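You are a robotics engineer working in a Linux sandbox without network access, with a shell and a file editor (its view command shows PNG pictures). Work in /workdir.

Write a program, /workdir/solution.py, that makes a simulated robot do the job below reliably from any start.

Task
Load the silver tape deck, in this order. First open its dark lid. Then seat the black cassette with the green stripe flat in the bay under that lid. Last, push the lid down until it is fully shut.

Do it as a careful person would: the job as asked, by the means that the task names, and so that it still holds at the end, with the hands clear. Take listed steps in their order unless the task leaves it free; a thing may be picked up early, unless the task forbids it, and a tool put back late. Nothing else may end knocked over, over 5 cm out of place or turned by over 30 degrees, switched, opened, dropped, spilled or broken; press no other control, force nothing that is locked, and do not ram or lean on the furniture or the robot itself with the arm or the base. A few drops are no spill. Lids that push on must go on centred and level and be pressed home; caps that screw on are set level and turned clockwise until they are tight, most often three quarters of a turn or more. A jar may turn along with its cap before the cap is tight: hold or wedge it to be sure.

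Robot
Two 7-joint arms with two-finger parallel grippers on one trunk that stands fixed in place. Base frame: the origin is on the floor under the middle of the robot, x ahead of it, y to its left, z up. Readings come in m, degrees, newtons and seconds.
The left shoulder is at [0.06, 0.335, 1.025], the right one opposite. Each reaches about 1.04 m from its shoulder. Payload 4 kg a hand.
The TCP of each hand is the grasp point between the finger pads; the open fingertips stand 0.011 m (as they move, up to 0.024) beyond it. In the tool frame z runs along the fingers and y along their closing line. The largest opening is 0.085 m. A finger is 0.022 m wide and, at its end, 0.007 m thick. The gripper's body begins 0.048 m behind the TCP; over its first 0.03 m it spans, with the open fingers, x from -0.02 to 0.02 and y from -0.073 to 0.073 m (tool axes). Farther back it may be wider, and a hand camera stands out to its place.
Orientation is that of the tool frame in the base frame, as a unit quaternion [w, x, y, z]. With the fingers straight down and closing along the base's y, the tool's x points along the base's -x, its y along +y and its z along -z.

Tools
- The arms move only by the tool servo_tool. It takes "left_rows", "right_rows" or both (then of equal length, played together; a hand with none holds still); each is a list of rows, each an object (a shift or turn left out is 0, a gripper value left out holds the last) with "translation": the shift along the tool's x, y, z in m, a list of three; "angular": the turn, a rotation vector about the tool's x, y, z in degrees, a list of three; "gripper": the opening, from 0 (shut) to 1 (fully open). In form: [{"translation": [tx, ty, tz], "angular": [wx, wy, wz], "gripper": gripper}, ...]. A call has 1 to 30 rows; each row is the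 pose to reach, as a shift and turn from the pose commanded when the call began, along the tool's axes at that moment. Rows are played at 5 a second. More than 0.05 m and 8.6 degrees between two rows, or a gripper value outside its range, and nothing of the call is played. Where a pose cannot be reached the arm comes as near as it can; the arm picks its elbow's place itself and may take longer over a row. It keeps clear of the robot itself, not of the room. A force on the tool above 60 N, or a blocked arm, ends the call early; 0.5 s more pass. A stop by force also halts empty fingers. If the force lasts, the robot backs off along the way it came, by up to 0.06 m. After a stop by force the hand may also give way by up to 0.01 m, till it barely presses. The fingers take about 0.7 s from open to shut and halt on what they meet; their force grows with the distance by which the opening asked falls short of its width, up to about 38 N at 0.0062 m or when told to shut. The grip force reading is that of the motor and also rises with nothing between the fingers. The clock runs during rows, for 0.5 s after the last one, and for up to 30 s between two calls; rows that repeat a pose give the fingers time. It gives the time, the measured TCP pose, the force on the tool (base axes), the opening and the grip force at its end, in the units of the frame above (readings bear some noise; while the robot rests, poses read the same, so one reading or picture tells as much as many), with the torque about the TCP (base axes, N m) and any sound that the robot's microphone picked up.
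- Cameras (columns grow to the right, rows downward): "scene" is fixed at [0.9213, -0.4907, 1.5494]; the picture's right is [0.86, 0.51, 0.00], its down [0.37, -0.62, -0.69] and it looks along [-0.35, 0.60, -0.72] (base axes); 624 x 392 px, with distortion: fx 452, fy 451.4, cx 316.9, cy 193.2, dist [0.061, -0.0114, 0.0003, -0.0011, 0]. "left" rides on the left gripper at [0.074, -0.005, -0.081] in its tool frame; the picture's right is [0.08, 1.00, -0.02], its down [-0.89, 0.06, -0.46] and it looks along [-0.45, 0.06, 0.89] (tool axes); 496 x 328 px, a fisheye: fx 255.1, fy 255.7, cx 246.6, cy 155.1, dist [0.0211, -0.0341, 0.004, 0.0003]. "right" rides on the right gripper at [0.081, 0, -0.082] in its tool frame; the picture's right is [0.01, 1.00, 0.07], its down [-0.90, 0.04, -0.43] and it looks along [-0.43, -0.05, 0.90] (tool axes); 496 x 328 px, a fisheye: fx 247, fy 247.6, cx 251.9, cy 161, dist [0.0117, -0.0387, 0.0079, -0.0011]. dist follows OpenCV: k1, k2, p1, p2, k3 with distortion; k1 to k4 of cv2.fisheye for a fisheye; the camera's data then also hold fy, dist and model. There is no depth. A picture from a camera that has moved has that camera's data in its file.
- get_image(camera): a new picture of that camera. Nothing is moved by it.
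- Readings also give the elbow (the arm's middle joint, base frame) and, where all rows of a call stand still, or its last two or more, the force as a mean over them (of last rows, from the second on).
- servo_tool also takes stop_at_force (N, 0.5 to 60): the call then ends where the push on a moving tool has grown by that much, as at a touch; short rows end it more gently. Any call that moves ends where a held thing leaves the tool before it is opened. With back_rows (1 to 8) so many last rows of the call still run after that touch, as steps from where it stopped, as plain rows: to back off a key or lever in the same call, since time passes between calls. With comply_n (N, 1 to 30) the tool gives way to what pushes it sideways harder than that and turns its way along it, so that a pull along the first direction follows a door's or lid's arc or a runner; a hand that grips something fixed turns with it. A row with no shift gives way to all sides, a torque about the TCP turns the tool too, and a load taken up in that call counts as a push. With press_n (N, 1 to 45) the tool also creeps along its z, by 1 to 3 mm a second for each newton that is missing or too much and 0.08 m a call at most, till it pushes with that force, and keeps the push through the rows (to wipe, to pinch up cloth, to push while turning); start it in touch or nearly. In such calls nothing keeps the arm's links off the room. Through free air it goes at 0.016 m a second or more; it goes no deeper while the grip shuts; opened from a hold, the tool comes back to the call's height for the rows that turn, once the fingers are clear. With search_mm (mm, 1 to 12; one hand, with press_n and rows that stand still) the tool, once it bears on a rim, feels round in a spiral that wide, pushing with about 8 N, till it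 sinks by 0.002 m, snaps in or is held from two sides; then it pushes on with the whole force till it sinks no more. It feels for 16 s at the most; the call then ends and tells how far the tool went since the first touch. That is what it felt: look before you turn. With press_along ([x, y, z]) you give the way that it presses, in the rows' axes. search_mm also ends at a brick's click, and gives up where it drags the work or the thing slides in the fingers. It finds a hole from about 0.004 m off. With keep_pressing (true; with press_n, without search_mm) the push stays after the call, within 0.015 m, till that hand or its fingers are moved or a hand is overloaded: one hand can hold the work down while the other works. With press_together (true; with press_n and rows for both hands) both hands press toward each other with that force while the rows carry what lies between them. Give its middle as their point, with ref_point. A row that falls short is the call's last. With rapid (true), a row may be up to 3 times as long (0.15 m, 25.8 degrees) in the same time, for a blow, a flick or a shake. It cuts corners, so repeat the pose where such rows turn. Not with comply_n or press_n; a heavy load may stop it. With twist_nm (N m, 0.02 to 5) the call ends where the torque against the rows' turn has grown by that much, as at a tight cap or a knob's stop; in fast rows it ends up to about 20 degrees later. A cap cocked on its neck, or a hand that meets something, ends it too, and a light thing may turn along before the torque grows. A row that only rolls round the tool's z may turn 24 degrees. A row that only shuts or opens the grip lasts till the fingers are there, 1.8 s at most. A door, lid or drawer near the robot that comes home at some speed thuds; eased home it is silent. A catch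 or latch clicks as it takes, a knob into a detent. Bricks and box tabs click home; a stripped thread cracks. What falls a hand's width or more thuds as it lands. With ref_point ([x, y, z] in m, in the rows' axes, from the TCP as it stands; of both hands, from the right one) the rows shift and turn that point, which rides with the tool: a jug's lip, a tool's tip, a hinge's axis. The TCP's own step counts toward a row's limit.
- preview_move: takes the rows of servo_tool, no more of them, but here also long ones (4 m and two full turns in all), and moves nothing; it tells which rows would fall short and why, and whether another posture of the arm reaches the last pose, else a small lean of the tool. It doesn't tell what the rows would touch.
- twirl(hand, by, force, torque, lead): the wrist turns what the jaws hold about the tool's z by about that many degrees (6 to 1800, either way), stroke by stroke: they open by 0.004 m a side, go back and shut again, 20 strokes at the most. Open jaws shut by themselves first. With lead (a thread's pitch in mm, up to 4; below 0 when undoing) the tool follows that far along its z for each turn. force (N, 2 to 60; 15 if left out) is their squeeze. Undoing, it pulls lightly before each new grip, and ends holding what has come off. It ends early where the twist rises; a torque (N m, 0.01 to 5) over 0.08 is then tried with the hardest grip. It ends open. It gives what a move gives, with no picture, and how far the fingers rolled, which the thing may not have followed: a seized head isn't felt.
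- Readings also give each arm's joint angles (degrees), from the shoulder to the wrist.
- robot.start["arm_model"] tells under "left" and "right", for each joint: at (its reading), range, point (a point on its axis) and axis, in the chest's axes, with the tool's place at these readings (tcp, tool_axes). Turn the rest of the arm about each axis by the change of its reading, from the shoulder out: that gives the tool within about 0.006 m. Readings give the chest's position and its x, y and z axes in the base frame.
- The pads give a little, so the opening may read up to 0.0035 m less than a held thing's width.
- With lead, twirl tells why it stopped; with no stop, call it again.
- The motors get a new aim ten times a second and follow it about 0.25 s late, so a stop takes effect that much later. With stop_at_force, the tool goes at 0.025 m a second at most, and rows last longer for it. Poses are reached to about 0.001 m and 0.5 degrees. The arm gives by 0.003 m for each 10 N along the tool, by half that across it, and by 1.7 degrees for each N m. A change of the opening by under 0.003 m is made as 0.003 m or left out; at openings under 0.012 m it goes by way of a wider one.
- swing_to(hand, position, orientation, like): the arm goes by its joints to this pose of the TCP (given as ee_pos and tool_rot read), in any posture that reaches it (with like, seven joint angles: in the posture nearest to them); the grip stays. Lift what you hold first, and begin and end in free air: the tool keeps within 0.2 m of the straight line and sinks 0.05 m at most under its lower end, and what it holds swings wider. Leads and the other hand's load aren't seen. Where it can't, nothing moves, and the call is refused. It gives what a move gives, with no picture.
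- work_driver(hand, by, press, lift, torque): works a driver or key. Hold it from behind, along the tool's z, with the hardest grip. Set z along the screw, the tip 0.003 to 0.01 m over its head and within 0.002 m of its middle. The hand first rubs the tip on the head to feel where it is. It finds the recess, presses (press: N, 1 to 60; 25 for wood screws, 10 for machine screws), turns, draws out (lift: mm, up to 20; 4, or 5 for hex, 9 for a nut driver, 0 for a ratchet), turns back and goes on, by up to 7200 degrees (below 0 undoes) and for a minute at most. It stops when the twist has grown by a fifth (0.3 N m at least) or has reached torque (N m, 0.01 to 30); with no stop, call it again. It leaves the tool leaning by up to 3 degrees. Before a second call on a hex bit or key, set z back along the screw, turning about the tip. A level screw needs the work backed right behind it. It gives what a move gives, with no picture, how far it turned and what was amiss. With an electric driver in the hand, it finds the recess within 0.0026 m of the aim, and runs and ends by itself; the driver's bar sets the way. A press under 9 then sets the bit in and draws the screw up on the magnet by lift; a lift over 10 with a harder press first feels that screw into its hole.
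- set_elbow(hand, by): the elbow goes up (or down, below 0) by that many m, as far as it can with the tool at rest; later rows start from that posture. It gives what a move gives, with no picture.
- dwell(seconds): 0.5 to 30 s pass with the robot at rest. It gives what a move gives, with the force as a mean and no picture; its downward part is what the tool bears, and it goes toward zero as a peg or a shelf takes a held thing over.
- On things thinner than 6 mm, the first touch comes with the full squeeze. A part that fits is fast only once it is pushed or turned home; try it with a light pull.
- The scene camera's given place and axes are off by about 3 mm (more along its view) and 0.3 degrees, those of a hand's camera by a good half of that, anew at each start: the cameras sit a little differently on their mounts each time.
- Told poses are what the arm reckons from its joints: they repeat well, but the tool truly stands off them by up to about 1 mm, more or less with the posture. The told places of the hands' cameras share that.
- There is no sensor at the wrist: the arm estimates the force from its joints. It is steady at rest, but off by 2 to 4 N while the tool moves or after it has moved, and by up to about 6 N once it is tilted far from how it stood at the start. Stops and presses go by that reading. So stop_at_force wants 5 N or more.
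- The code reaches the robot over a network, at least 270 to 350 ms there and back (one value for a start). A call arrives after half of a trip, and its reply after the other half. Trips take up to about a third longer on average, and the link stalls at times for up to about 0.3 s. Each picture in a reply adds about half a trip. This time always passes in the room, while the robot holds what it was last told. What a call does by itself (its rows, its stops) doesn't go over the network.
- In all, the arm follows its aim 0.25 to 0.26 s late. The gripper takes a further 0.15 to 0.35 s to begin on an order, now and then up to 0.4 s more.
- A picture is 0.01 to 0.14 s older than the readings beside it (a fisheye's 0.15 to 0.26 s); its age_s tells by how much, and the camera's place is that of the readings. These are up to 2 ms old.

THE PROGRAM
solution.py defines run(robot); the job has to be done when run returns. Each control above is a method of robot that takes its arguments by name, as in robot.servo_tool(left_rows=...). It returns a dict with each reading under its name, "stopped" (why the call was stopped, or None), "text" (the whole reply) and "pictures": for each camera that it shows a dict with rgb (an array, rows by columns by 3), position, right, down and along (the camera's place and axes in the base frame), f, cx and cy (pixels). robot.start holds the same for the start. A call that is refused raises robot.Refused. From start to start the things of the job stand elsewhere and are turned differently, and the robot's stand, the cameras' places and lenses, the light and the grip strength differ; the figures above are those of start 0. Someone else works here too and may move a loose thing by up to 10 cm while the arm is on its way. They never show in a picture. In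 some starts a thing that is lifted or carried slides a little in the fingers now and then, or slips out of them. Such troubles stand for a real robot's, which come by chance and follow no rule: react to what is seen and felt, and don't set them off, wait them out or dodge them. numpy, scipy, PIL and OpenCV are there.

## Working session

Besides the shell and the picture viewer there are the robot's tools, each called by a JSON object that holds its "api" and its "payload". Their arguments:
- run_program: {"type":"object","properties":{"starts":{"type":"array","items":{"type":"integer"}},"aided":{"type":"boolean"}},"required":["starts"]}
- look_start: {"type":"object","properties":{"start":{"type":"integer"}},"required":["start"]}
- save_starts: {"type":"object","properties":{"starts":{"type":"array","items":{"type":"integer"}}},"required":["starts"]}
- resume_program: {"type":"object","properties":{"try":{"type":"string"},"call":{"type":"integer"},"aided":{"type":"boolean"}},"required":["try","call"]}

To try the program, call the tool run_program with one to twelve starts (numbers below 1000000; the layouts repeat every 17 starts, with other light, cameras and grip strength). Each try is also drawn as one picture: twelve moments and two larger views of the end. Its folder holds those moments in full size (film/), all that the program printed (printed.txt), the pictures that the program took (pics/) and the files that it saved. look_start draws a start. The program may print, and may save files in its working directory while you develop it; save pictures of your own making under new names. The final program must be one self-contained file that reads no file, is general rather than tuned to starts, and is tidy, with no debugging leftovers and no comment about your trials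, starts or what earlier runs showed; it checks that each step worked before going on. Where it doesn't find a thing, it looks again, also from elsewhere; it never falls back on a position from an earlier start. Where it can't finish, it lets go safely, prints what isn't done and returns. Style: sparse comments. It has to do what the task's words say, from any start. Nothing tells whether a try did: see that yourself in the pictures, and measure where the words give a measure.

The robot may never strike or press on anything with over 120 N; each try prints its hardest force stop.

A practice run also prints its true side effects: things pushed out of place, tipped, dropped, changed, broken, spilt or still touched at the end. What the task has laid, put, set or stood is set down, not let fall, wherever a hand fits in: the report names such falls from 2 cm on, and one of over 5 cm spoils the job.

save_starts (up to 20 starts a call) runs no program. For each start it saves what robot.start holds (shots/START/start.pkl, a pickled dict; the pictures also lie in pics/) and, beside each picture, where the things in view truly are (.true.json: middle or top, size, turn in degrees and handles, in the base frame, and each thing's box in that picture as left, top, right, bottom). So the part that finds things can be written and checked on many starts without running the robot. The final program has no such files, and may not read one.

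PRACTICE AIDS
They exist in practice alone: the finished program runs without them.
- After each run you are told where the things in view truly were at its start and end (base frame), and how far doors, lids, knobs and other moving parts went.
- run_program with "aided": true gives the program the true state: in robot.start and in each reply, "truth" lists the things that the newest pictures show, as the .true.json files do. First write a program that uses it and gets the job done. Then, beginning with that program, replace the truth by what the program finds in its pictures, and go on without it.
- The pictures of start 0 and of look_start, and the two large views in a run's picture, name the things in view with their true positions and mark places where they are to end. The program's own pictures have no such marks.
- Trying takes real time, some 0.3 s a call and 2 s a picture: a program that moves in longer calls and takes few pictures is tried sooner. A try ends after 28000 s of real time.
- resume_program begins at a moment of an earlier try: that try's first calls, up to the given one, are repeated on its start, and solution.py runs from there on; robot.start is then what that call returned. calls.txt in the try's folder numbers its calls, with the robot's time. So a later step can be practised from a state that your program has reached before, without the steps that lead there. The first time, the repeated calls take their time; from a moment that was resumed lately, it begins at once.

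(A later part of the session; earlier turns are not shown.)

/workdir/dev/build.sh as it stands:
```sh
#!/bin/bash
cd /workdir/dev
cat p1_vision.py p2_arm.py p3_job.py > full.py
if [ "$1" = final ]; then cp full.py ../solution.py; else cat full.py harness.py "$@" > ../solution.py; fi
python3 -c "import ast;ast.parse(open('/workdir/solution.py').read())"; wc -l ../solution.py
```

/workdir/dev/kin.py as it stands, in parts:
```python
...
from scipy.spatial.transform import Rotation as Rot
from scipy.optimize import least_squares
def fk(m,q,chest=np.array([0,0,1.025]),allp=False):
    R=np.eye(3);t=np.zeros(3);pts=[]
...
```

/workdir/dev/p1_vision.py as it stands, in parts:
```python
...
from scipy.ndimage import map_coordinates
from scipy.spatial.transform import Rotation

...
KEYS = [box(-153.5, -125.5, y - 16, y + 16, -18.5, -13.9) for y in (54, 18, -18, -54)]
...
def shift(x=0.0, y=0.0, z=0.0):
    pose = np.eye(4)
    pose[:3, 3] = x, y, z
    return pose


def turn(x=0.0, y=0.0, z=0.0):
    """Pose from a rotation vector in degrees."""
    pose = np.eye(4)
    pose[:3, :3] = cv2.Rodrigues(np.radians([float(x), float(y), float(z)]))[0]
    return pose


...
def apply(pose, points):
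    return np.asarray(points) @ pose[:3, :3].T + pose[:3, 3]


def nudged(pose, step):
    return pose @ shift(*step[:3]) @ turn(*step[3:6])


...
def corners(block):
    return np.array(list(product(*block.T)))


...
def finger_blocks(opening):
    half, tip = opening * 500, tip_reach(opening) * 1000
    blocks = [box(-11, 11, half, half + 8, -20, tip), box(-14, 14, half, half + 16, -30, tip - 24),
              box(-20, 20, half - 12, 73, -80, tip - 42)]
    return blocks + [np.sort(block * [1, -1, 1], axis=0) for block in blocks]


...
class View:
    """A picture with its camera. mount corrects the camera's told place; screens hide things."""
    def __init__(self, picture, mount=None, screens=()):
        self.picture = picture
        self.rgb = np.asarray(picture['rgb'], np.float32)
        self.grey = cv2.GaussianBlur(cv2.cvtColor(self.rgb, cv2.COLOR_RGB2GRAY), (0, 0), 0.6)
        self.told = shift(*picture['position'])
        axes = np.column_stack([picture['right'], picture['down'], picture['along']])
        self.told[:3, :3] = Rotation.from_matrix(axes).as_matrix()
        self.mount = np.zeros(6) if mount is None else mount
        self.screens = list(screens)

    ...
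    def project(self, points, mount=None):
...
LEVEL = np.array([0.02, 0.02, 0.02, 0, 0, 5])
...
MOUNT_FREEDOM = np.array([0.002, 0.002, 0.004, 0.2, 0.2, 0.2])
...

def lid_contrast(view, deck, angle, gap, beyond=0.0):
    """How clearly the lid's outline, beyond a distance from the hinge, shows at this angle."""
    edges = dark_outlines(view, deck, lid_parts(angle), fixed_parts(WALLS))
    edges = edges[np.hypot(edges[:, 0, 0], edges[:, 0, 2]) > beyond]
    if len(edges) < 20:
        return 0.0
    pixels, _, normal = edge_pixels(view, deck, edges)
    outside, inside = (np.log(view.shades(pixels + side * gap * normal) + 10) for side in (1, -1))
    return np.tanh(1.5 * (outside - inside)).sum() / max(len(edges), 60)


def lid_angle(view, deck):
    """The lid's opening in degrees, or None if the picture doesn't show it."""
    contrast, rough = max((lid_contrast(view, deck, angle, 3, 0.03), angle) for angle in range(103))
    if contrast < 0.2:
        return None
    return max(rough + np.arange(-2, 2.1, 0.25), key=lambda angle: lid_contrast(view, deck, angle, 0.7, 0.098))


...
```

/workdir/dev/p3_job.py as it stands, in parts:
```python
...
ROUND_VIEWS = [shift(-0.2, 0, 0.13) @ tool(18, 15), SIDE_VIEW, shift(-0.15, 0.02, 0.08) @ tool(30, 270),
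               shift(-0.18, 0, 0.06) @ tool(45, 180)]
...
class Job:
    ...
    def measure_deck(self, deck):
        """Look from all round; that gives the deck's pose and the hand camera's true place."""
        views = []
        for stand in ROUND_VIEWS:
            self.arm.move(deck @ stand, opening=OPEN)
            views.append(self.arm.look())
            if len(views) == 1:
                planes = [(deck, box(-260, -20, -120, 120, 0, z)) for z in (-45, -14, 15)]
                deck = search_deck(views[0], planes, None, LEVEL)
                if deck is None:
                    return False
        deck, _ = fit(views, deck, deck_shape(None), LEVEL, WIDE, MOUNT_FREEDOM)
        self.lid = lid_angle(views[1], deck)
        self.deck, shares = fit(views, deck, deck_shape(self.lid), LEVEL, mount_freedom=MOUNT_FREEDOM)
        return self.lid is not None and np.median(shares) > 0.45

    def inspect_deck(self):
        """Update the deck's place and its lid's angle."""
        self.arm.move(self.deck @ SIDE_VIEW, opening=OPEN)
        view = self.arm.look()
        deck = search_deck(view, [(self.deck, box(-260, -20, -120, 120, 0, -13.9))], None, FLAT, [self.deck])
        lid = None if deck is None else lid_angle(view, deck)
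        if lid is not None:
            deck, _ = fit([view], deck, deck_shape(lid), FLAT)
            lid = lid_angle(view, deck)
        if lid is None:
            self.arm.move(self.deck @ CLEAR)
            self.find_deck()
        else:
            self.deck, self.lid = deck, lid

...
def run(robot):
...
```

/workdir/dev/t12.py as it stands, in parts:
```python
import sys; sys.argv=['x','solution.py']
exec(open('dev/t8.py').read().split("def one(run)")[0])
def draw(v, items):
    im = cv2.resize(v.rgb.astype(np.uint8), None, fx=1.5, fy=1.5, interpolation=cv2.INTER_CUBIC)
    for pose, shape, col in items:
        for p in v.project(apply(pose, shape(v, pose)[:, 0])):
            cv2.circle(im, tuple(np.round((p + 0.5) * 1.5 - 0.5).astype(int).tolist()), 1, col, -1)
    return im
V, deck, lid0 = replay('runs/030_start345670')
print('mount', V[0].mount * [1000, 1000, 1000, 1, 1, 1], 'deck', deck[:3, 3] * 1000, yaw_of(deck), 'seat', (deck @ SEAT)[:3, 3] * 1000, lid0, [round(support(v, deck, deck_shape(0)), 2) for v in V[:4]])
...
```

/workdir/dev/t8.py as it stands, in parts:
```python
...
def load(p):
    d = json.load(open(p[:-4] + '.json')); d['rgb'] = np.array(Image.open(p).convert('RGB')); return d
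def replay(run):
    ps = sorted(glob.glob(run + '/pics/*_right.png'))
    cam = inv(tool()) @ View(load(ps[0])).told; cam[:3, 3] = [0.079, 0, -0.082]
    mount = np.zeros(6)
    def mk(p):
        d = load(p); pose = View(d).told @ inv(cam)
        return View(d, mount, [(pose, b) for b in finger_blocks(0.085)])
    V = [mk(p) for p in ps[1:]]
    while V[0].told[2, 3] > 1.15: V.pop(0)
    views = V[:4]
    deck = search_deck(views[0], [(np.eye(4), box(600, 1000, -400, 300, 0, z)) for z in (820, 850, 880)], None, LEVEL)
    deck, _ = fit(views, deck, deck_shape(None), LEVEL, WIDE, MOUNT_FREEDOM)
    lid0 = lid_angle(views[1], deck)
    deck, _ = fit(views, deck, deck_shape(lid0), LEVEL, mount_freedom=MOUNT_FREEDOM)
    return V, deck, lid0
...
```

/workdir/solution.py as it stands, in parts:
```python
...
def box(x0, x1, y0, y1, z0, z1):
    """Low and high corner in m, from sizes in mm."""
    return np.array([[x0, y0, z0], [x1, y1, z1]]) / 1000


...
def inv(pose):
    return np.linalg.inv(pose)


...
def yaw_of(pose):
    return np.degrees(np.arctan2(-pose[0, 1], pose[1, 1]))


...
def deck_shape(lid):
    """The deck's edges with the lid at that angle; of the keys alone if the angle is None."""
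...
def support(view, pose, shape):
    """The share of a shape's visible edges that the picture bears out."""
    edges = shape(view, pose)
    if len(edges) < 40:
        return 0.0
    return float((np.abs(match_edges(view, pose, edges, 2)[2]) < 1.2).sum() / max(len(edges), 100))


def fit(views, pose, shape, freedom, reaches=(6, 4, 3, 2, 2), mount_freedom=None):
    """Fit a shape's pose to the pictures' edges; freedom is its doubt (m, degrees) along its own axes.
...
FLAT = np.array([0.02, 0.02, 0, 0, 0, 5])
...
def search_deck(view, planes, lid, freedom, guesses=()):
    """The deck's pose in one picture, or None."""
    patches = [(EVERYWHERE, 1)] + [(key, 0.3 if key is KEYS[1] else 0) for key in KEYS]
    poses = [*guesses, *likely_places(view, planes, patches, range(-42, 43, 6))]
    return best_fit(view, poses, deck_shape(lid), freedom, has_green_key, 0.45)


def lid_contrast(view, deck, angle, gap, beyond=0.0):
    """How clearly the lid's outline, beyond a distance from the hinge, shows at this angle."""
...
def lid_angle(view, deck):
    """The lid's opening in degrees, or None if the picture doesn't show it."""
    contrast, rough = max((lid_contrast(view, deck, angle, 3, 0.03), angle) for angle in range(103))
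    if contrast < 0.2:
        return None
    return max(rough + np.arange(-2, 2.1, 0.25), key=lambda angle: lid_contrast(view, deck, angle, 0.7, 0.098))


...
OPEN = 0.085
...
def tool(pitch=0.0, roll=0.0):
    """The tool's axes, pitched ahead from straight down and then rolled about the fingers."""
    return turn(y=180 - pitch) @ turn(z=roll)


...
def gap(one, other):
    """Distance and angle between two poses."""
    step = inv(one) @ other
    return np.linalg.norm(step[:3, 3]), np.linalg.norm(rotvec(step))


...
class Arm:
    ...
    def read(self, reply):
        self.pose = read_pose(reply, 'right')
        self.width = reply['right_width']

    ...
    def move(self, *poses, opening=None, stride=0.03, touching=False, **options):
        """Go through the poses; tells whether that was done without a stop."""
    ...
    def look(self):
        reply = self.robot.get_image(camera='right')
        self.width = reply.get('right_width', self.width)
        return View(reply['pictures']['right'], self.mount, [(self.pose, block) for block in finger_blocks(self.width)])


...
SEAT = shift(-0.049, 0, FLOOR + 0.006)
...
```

View /tmp/f345670.png

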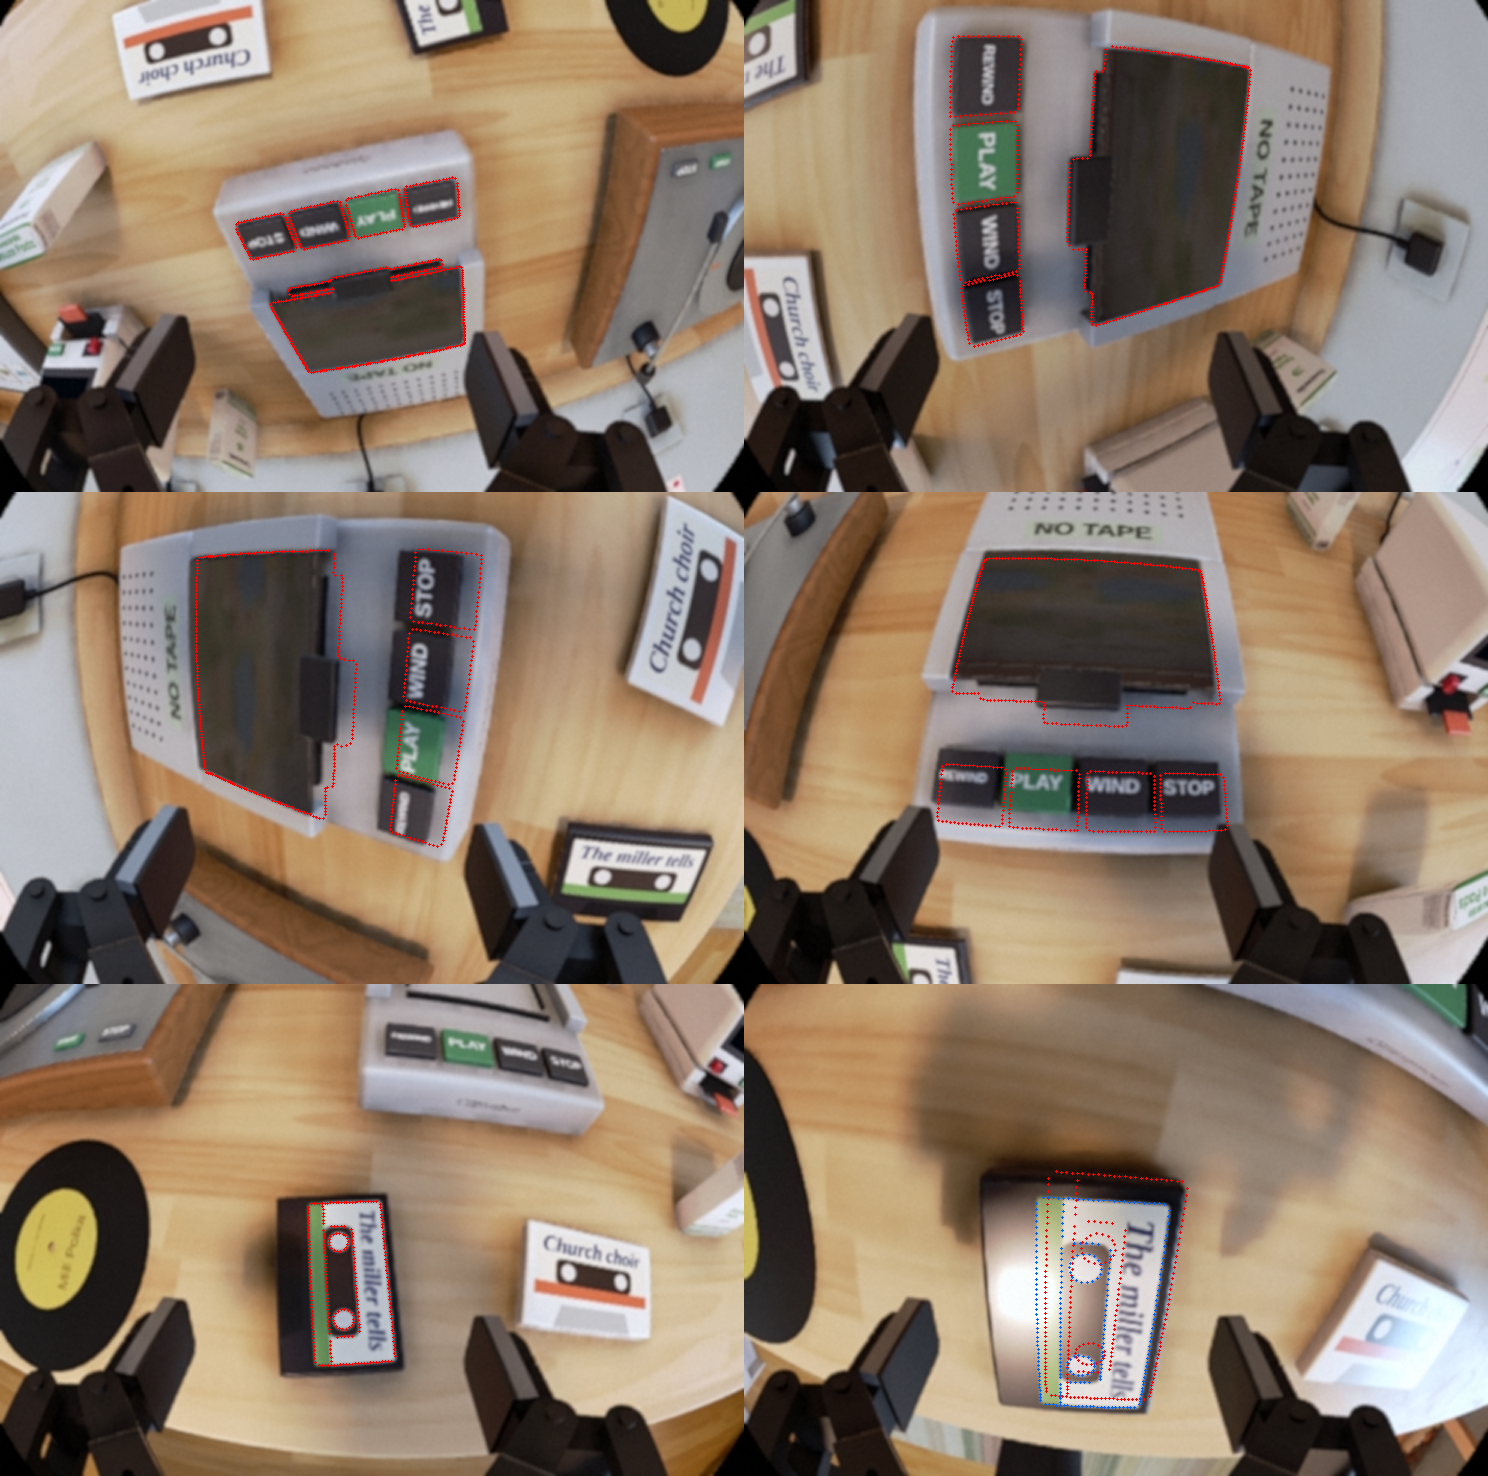

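```bash
cd /workdir; cat > dev/t13.py <<'E'
import sys; sys.argv=['x','solution.py']
exec(open('dev/t12.py').read().split("V, deck, lid0 = replay")[0])
V, deck, lid0 = replay('runs/030_start810004')
print('mount', V[0].mount * [1000, 1000, 1000, 1, 1, 1], 'seat', (deck @ SEAT)[:3, 3] * 1000, yaw_of(deck), lid0, [round(support(v, deck, deck_shape(0)), 2) for v in V[:4]])
ims = [draw(V[1], [(deck, deck_shape(0), (255, 0, 0))])]
for v in V[-4:]:
    d = search_deck(v, [(deck, box(-260, -20, -120, 120, 0, -13.9))], None, FLAT, [deck])
    lid = lid_angle(v, d)
    d2, sh = fit([v], d, deck_shape(lid), FLAT)
    print(lid, lid_angle(v, d2), sh, (inv(deck) @ d)[:3, 3] * 1000, (inv(deck) @ d2)[:3, 3] * 1000, yaw_of(inv(deck) @ d2))
    print(' rough', np.array([lid_contrast(v, d2, a, 3, 0.03) for a in range(0, 9)])*100)
    print(' fine ', np.array([lid_contrast(v, d2, a, 0.7, 0.098) for a in np.arange(-1, 5.1, 0.25)])*100)
    ims.append(draw(v, [(d2, deck_shape(0), (255, 0, 0))]))
ims = [ims[0], ims[1], ims[3], ims[4]]
Image.fromarray(np.concatenate([np.concatenate(ims[i:i + 2], 1) for i in (0, 2)])).save('/tmp/f810004.png')
E
python3 dev/t13.py
```

```text
mount [ 0.5  1.1 -5.8 -0.1 -0.2  0.4] seat [837.9 -62.9 859.8] 2.7711379706392716 0.0 [0.91, 0.86, 0.81, 0.76]
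0.0 1.0 [0.8556034482758621] [-0.3  0.5  0. ] [-0.3  0.9  0. ] 0.17956433880503078
 rough [42.8 45.1 53.9 54.  45.8 41.2 34.  23.5 19.9]
 fine  [15.3 17.3 18.8 20.  20.7 20.7 19.4 17.3 13.9  9.8  5.2  1.4 -0.8 -1.8 -1.5 -0.1  2.2  4.8  6.4  7.5  7.7  7.3  6.1  4.6  3.2]
1.0 1.0 [0.8663793103448276] [-0.4  0.5  0. ] [-0.4  1.   0. ] 0.17140144027410595
 rough [45.  46.1 53.1 53.9 46.2 40.8 35.1 26.  20.1]
 fine  [15.3 17.3 19.  20.4 21.2 21.2 20.2 18.2 14.9 10.9  6.1  2.1 -0.3 -1.3 -1.   0.5  2.6  5.3  6.8  7.6  7.8  7.2  6.   4.3  3.2]
0.25 1.0 [0.8620689655172413] [-0.5  0.6  0. ] [-0.5  1.1  0. ] 0.18814874608694837
 rough [44.  45.6 53.3 53.5 45.3 40.7 34.8 24.9 20. ]
 fine  [15.1 17.2 19.  20.4 21.4 21.5 20.7 18.8 15.7 11.1  6.4  2.5 -0.3 -1.4 -1.1  0.5  3.   4.9  6.4  7.7  7.8  7.2  6.   4.8  3.4]
1.0 0.0 [0.8577586206896551] [0.1 0.1 0. ] [0.5 0.3 0. ] 0.20008168285102934
 rough [40.5 45.3 55.8 55.2 47.6 41.6 30.5 21.  19.9]
 fine  [15.7 17.4 18.8 19.9 20.4 20.  18.8 16.2 12.7  8.6  4.8  1.5 -0.2 -0.6  0.4  2.   3.6  5.5  6.8  7.1  6.9  6.1  5.1  3.5  2.5]
```

View /tmp/f810004.png

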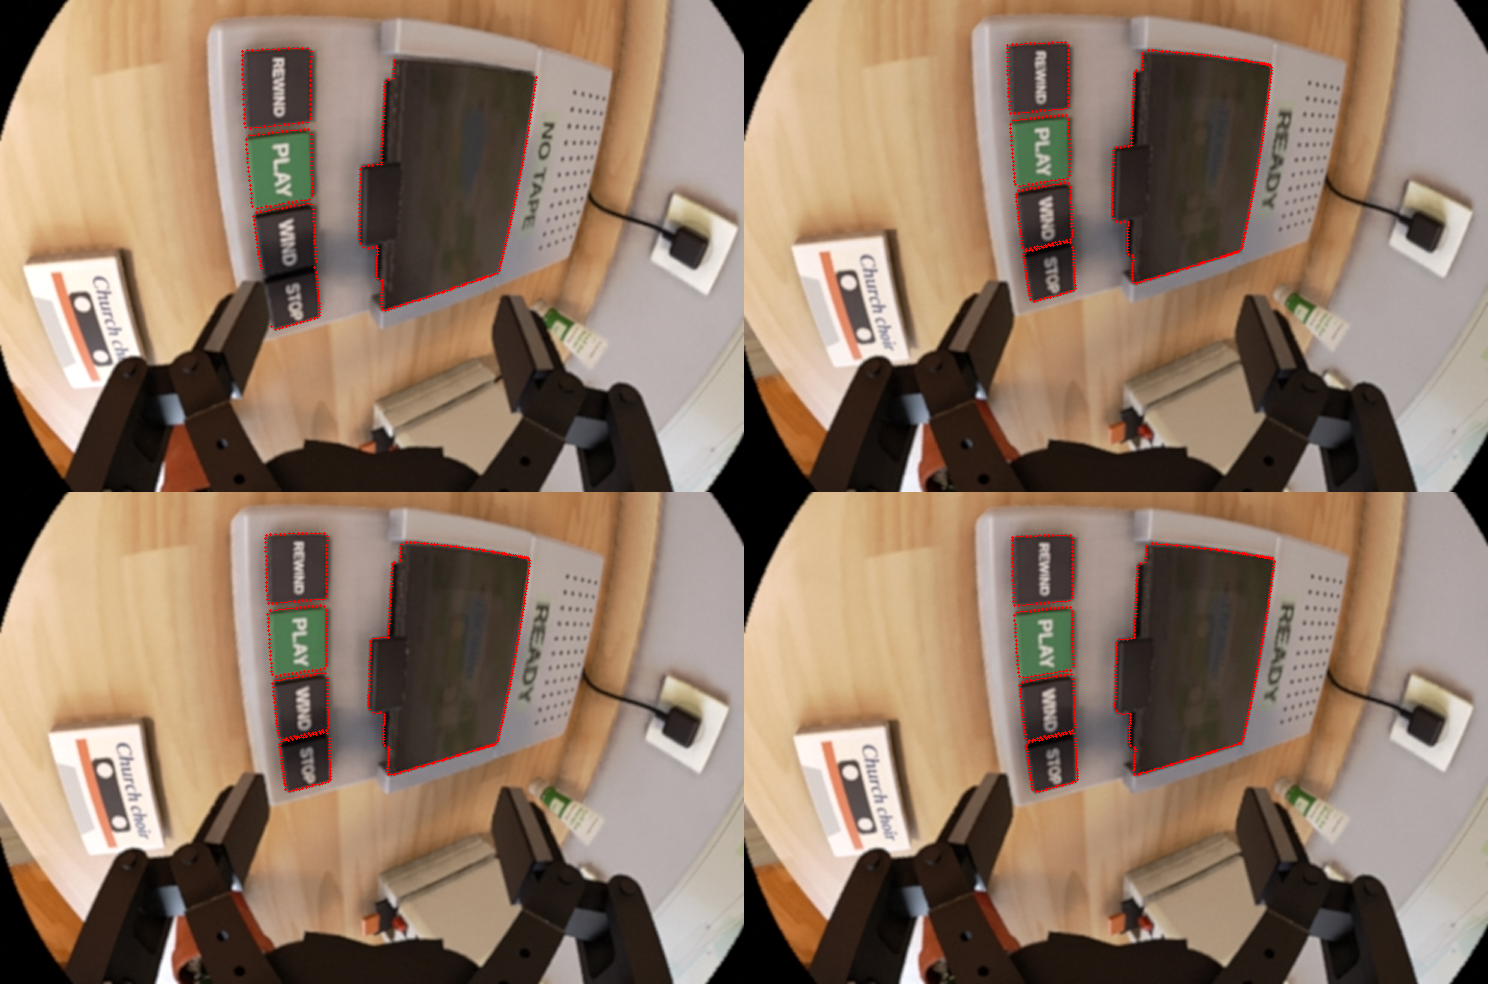

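```bash
cd /workdir; python3 - <<'E'
p='dev/p1_vision.py'; s=open(p).read()
def rep(old,new):
    global s
    assert s.count(old)==1, old
    s=s.replace(old,new)
rep("np.arange(-2, 2.1, 0.25)", "np.arange(-5, 4.1, 0.25)")
rep("from scipy.spatial.transform", "from scipy.optimize import least_squares\nfrom scipy.spatial.transform")
rep('''def lid_contrast(''', '''def reconcile(views, sightings):
    """One pose of the deck from those that each picture gave alone; the views' mount is corrected to suit."""
    points = np.concatenate([corners(key) for key in KEYS])
    pixels = np.array([view.project(apply(seen, points)) for view, seen in zip(views, sightings)])
    spread = np.r_[LEVEL, MOUNT_FREEDOM]

    def misses(doubts):
        state = doubts * spread
        keys = apply(nudged(sightings[-1], state), points)
        return np.r_[np.ravel([view.project(keys, state[6:]) for view in views] - pixels), doubts]

    state = least_squares(misses, np.zeros(12)).x * spread
    views[0].mount[:] = state[6:]
    return nudged(sightings[-1], state)


def lid_contrast(''')
open(p,'w').write(s)
p='dev/p3_job.py'; s=open(p).read()
a=s.index("        views = []\n        for stand in ROUND_VIEWS"); b=s.index("    def inspect_deck")
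s=s[:a]+'''        self.arm.mount[:] = 0
        views, sightings = [], []
        for stand in ROUND_VIEWS:
            self.arm.move(deck @ stand, opening=OPEN)
            view = self.arm.look()
            planes = [(deck, box(-260, -20, -120, 120, 0, z)) for z in (-45, -14, 15)]
            seen = search_deck(view, planes, None, LEVEL, sightings)
            if seen is not None:
                deck = seen
                views.append(view)
                sightings.append(seen)
            elif not views:
                break
        if len(views) < 3:
            return False
        deck, _ = fit(views, reconcile(views, sightings), deck_shape(None), LEVEL, mount_freedom=MOUNT_FREEDOM)
        lid = lid_angle(views[1], deck)
        deck, shares = fit(views, deck, deck_shape(lid), LEVEL, mount_freedom=MOUNT_FREEDOM)
        if lid is None or min(shares) < 0.45:
            return False
        self.deck, self.lid = deck, lid
        return True

'''+s[b:]
open(p,'w').write(s)
E
dev/build.sh final
cat > dev/t14.py <<'E'
import sys, time, types
src, N = sys.argv[1], int(sys.argv[2]); pats = sys.argv[3:]
exec(open('dev/t8.py').read().split("def replay(run)")[0])
def one(run):
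    ps = sorted(glob.glob(run + '/pics/*_right.png'))
    cam = inv(tool()) @ View(load(ps[0])).told; cam[:3, 3] = [0.079, 0, -0.082]
    D = [load(p) for p in ps[1:8]]
    while D[0]['position'][2] > 1.15: D.pop(0)
    rng = np.random.default_rng(int(run.split('start')[1])); out = []
    for k in range(N + 1):
        err = rng.normal(size=6) * MOUNT_FREEDOM * 1.3 * (k > 0)
        mount = np.zeros(6); views = []
        for d in D[:4]:
            told = View(d).told; t = nudged(told, err)
            views.append(View({**d, 'position': t[:3, 3], 'right': t[:3, 0], 'down': t[:3, 1], 'along': t[:3, 2]}, mount, [(told @ inv(cam), b) for b in finger_blocks(0.085)]))
        guess = View(D[0]).told @ inv(cam) @ inv(ROUND_VIEWS[0]); guess = shift(*guess[:3, 3]) @ turn(z=yaw_of(guess))
        it = iter(views)
        J = Job.__new__(Job); J.deck = None; J.arm = types.SimpleNamespace(move=lambda *a, **k: True, look=lambda: next(it), mount=mount)
        t0 = time.process_time(); ok = J.measure_deck(guess); dt = time.process_time() - t0
        if k == 0:
            ref = J.deck
            if ref is None: return [run, 'FAILED']
            out += [run.split('start')[1].rjust(6), ok, (ref @ SEAT)[:3, 3] * 1000, J.lid, mount * [1000, 1000, 1000, 1, 1, 1], round(min(support(v, ref, deck_shape(J.lid)) for v in views), 2), f'{dt:.1f}s |']
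        else:
            out.append(f'{gap(ref, J.deck)[0] * 1000:.1f}' if ok else 'no')
    return out
runs = [r for pat in pats for r in sorted(glob.glob(pat))]
with Pool(os.cpu_count()) as P:
    for o in P.imap(one, runs): print(*o, flush=True)
E
nproc; OMP_NUM_THREADS=1 timeout 570 python3 dev/t14.py solution.py 6 'runs/030_*' 'runs/028_*' 'runs/025_*'
```

```text
1061 ../solution.py
2
 12349 True [ 882.  -185.9  853.9] 0.0 [ 1.8  0.9  1.3 -0.1 -0.   0.2] 0.78 2.4s | 0.0 0.2 0.2 0.2 0.1 0.3
  2040 True [898.1 -82.8 851.9] 0.0 [ 0.5  0.3 -2.6  0.   0.2  0.1] 0.82 2.4s | 0.2 0.1 0.2 0.2 0.2 0.1
 23451 True [868.6 -50.9 859.8] 0.0 [-0.7  2.  -6.5  0.   0.1 -0.1] 0.81 2.2s | 0.1 no 0.2 no 0.1 0.1
 31162 True [815.7  31.3 857.2] 0.25 [ 0.8  1.2 -0.7 -0.   0.   0.1] 0.82 2.3s | 0.1 0.2 0.2 0.1 no 0.2
runs/030_start345670 FAILED
  4567 True [ 861.9 -127.2  859.5] 0.0 [ 0.2  1.2 -0.7 -0.  -0.1  0.3] 0.79 2.2s | 0.2 0.1 0.1 no no 0.3
  4575 True [859.1 -29.  855.3] 0.25 [-1.5  0.6 -0.8 -0.   0.1  0.3] 0.82 2.1s | 0.0 no 0.2 0.1 0.2 0.2
 56791 True [ 860.2 -129.   856.9] 0.25 [ 0.1  0.5 -2.  -0.1  0.1  0.2] 0.8 2.2s | 0.1 0.1 0.1 0.2 no 0.1
 60625 True [ 851.9 -117.9  850.1] 0.0 [ 0.7  0.5 -2.8  0.2 -0.1  0. ] 0.77 2.3s | 0.1 0.3 0.2 0.2 no 0.1
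  7722 True [ 872.6 -148.3  844.7] 0.0 [-0.8  2.3  1.9 -0.1  0.1  0. ] 0.79 2.2s | 0.1 0.2 0.2 0.1 0.2 0.2
810004 True [837.9 -62.9 859.8] 0.0 [ 0.5  1.1 -5.8 -0.1 -0.2  0.4] 0.76 2.3s | 0.1 0.2 0.3 0.1 0.2 0.3
  9118 True [861.6  20.7 842.7] 0.0 [-1.6  0.2 -2.3  0.  -0.   0.1] 0.76 2.2s | 0.1 0.0 0.1 0.1 0.1 0.2
   111 True [863.  -99.9 843.5] 0.25 [ 0.4 -1.2  2.4 -0.1  0.2 -0. ] 0.82 2.2s | 0.1 0.2 0.1 0.1 0.1 0.1
   112 True [ 844.8 -149.4  849.8] -0.25 [-0.4  0.1 -0.7 -0.   0.3 -0.2] 0.79 2.4s | 0.2 0.1 0.1 0.4 0.0 0.1
   113 True [ 860.7 -128.1  857.9] 0.0 [-0.4  2.1  1.1  0.  -0.2  0.4] 0.77 2.3s | 0.2 0.1 0.1 0.1 0.8 0.1
   114 True [ 848.3 -115.   854.8] 0.0 [ 1.5 -0.3 -2.4 -0.1 -0.1  0.5] 0.81 2.4s | 0.0 0.1 0.2 no 0.2 0.2
   115 True [882.6 -29.8 848.6] 0.0 [-0.2  0.1  0.3  0.2  0.2  0.2] 0.82 2.3s | 0.1 no 0.1 0.1 0.1 no
   116 True [ 807.6 -231.1  845.6] 0.25 [-2.9  0.2 -1.5 -0.1 -0.1  0. ] 0.8 2.3s | 0.1 0.1 0.1 0.2 0.2 0.0
   117 True [858.4  23.2 852. ] 0.0 [0.1 0.3 1.4 0.2 0.  0.1] 0.81 2.4s | 0.2 0.2 0.1 0.2 0.1 0.3
   118 True [870.1 -68.7 850.4] 0.0 [ 1.6 -0.5  0.3 -0.   0.2  0.2] 0.81 2.2s | 0.1 0.1 0.2 0.0 0.1 0.2
500017 True [882.7 -31.3 846.6] 0.0 [-0.2 -1.6 -1.2 -0.1 -0.   0. ] 0.79 2.3s | 0.2 0.1 0.1 0.2 0.1 0.1
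  7301 True [870.1 -50.6 858. ] 0.0 [ 1.9  0.  -1.5  0.2  0.1  0.2] 0.81 2.5s | 0.2 0.1 0.3 0.1 0.1 0.0
 88042 True [870.8 -68.4 850.8] 0.25 [-0.3  0.5  2.5  0.1 -0.   0. ] 0.8 2.5s | 0.1 0.0 0.1 0.1 0.1 0.1
999001 True [882.2 -31.  848.6] 0.0 [-2.6  0.6 -3.4 -0.2 -0.   0.2] 0.82 2.5s | 0.2 0.1 0.2 0.1 0.1 0.2
   102 True [896.8 -83.9 850.7] 0.0 [ 0.  -0.3 -4.2  0.   0.1 -0. ] 0.79 2.5s | 0.2 0.1 0.3 0.3 0.3 0.1
runs/025_start103 FAILED
   104 True [859.6 -31.  855.5] 0.0 [ 0.4  1.1 -0.5 -0.1  0.1  0.3] 0.82 2.6s | 0.1 0.1 0.1 0.2 0.1 0.2
   105 True [ 852.2 -117.7  850.1] 0.0 [-1.3  2.3 -1.6 -0.2 -0.1  0.1] 0.78 2.7s | 0.3 0.1 0.1 0.0 0.0 0.1
   106 True [ 872.9 -149.9  845.8] 0.25 [ 0.3  2.   0.4 -0.  -0.   0.3] 0.78 2.4s | 0.1 0.0 no 0.1 0.3 no
   107 True [838.9 -62.  859.2] 0.25 [ 0.1 -0.6 -0.  -0.1  0.1  0. ] 0.8 2.4s | 0.2 0.2 0.1 0.2 0.2 0.1
   108 True [860.8  19.4 843.1] 0.25 [ 0.2  0.5 -3.9 -0.1  0.1 -0. ] 0.79 2.4s | 0.3 0.1 0.6 0.1 0.2 0.4
   109 True [ 882.5 -187.7  851.8] 0.25 [ 0.  -1.5 -1.6 -0.1  0.1 -0. ] 0.8 2.4s | 0.1 0.1 0.2 0.1 0.1 0.1
   110 True [869.  -50.4 858.9] 0.0 [ 0.6  1.5  0.3  0.  -0.1  0.4] 0.77 2.4s | no 0.1 0.1 0.2 0.2 5.9
```

```bash
cd /workdir; cat > dev/t15.py <<'E'
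import sys; sys.argv=['x','solution.py']
exec(open('dev/t12.py').read().split("V, deck, lid0 = replay")[0])
ims=[]
for run, true in (('runs/030_start345670', shift(0.863, -0.1, 0.846) @ turn(z=-2) @ inv(SEAT)), ('runs/025_start103', shift(0.816, 0.032, 0.856) @ turn(z=7) @ inv(SEAT))):
    ps = sorted(glob.glob(run + '/pics/*_right.png'))
    cam = inv(tool()) @ View(load(ps[0])).told; cam[:3, 3] = [0.079, 0, -0.082]
    mount = np.zeros(6)
    V = [View(load(p), mount, [(View(load(p)).told @ inv(cam), b) for b in finger_blocks(0.085)]) for p in ps[1:5]]
    deck = V[0].told @ inv(cam) @ inv(ROUND_VIEWS[0]); deck = shift(*deck[:3, 3]) @ turn(z=yaw_of(deck))
    S_ = []
    for v in V:
        planes = [(deck, box(-260, -20, -120, 120, 0, z)) for z in (-45, -14, 15)]
        seen = search_deck(v, planes, None, LEVEL, S_)
        full = search_deck(v, planes, 0, LEVEL, S_)
        for n, p, l in (('keys', seen, None), ('full', full, 0)):
            print(n, None if p is None else (apply(inv(true) @ p, [-0.14, 0, 0]) * 1000 + [140, 0, 0], round(yaw_of(inv(true) @ p), 1), round(support(v, p, deck_shape(l)), 2)), end='   ')
        print()
        if seen is not None: S_.append(seen); deck = seen
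        ims.append(draw(v, [(deck, deck_shape(None), (255, 0, 0))]))
    d = reconcile(V, S_); print((inv(true) @ d)[:3, 3] * 1000, mount * [1000, 1000, 1000, 1, 1, 1])
Image.fromarray(np.concatenate([np.concatenate(ims[i:i + 2], 1) for i in (0, 2, 4, 6)])).save('/tmp/f.png')
E
python3 dev/t15.py
```

```text
keys (array([-3.9, -3.8, -1.8]), np.float64(0.2), 0.89)   full (array([-4. , -3.9, -1.9]), np.float64(0.2), 0.92)   
keys (array([-3.2, -3.4, -2.2]), np.float64(0.3), 0.54)   full (array([-3.2,  1.6, -2.4]), np.float64(0.4), 0.82)   
keys (array([ 4.2, 13.1, -2.6]), np.float64(0.1), 0.55)   full (array([ 3. , -3.1,  0.9]), np.float64(0.1), 0.84)   
keys (array([1.2, 6.3, 4.2]), np.float64(0.0), 0.61)   full (array([1.9, 2.7, 1.3]), np.float64(0.1), 0.8)   
[-20.    4.9  33.1] [  2.4   5.2 -38.8  -0.6   0.9  -0.4]
keys (array([ 3.8,  1.6, -1.9]), np.float64(-0.3), 0.88)   full (array([ 3.2,  1.6, -1.2]), np.float64(-0.3), 0.91)   
keys (array([  4.1, -17.5,  -2.1]), np.float64(-1.6), 0.54)   full (array([ 3.2, -3.3, -1.1]), np.float64(-0.2), 0.84)   
keys (array([-0.7, 14.4, -9.5]), np.float64(-0.3), 0.55)   full (array([-2.1,  2.6, -4.8]), np.float64(-0.2), 0.84)   
keys (array([-1.5, -8.2, -1.3]), np.float64(-0.4), 0.6)   full (array([-0.9, -3.6, -4.5]), np.float64(-0.4), 0.82)   
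[-22.9  -5.6  37.6] [  1.4   7.2 -48.3  -0.8  -1.1   0.8]
```

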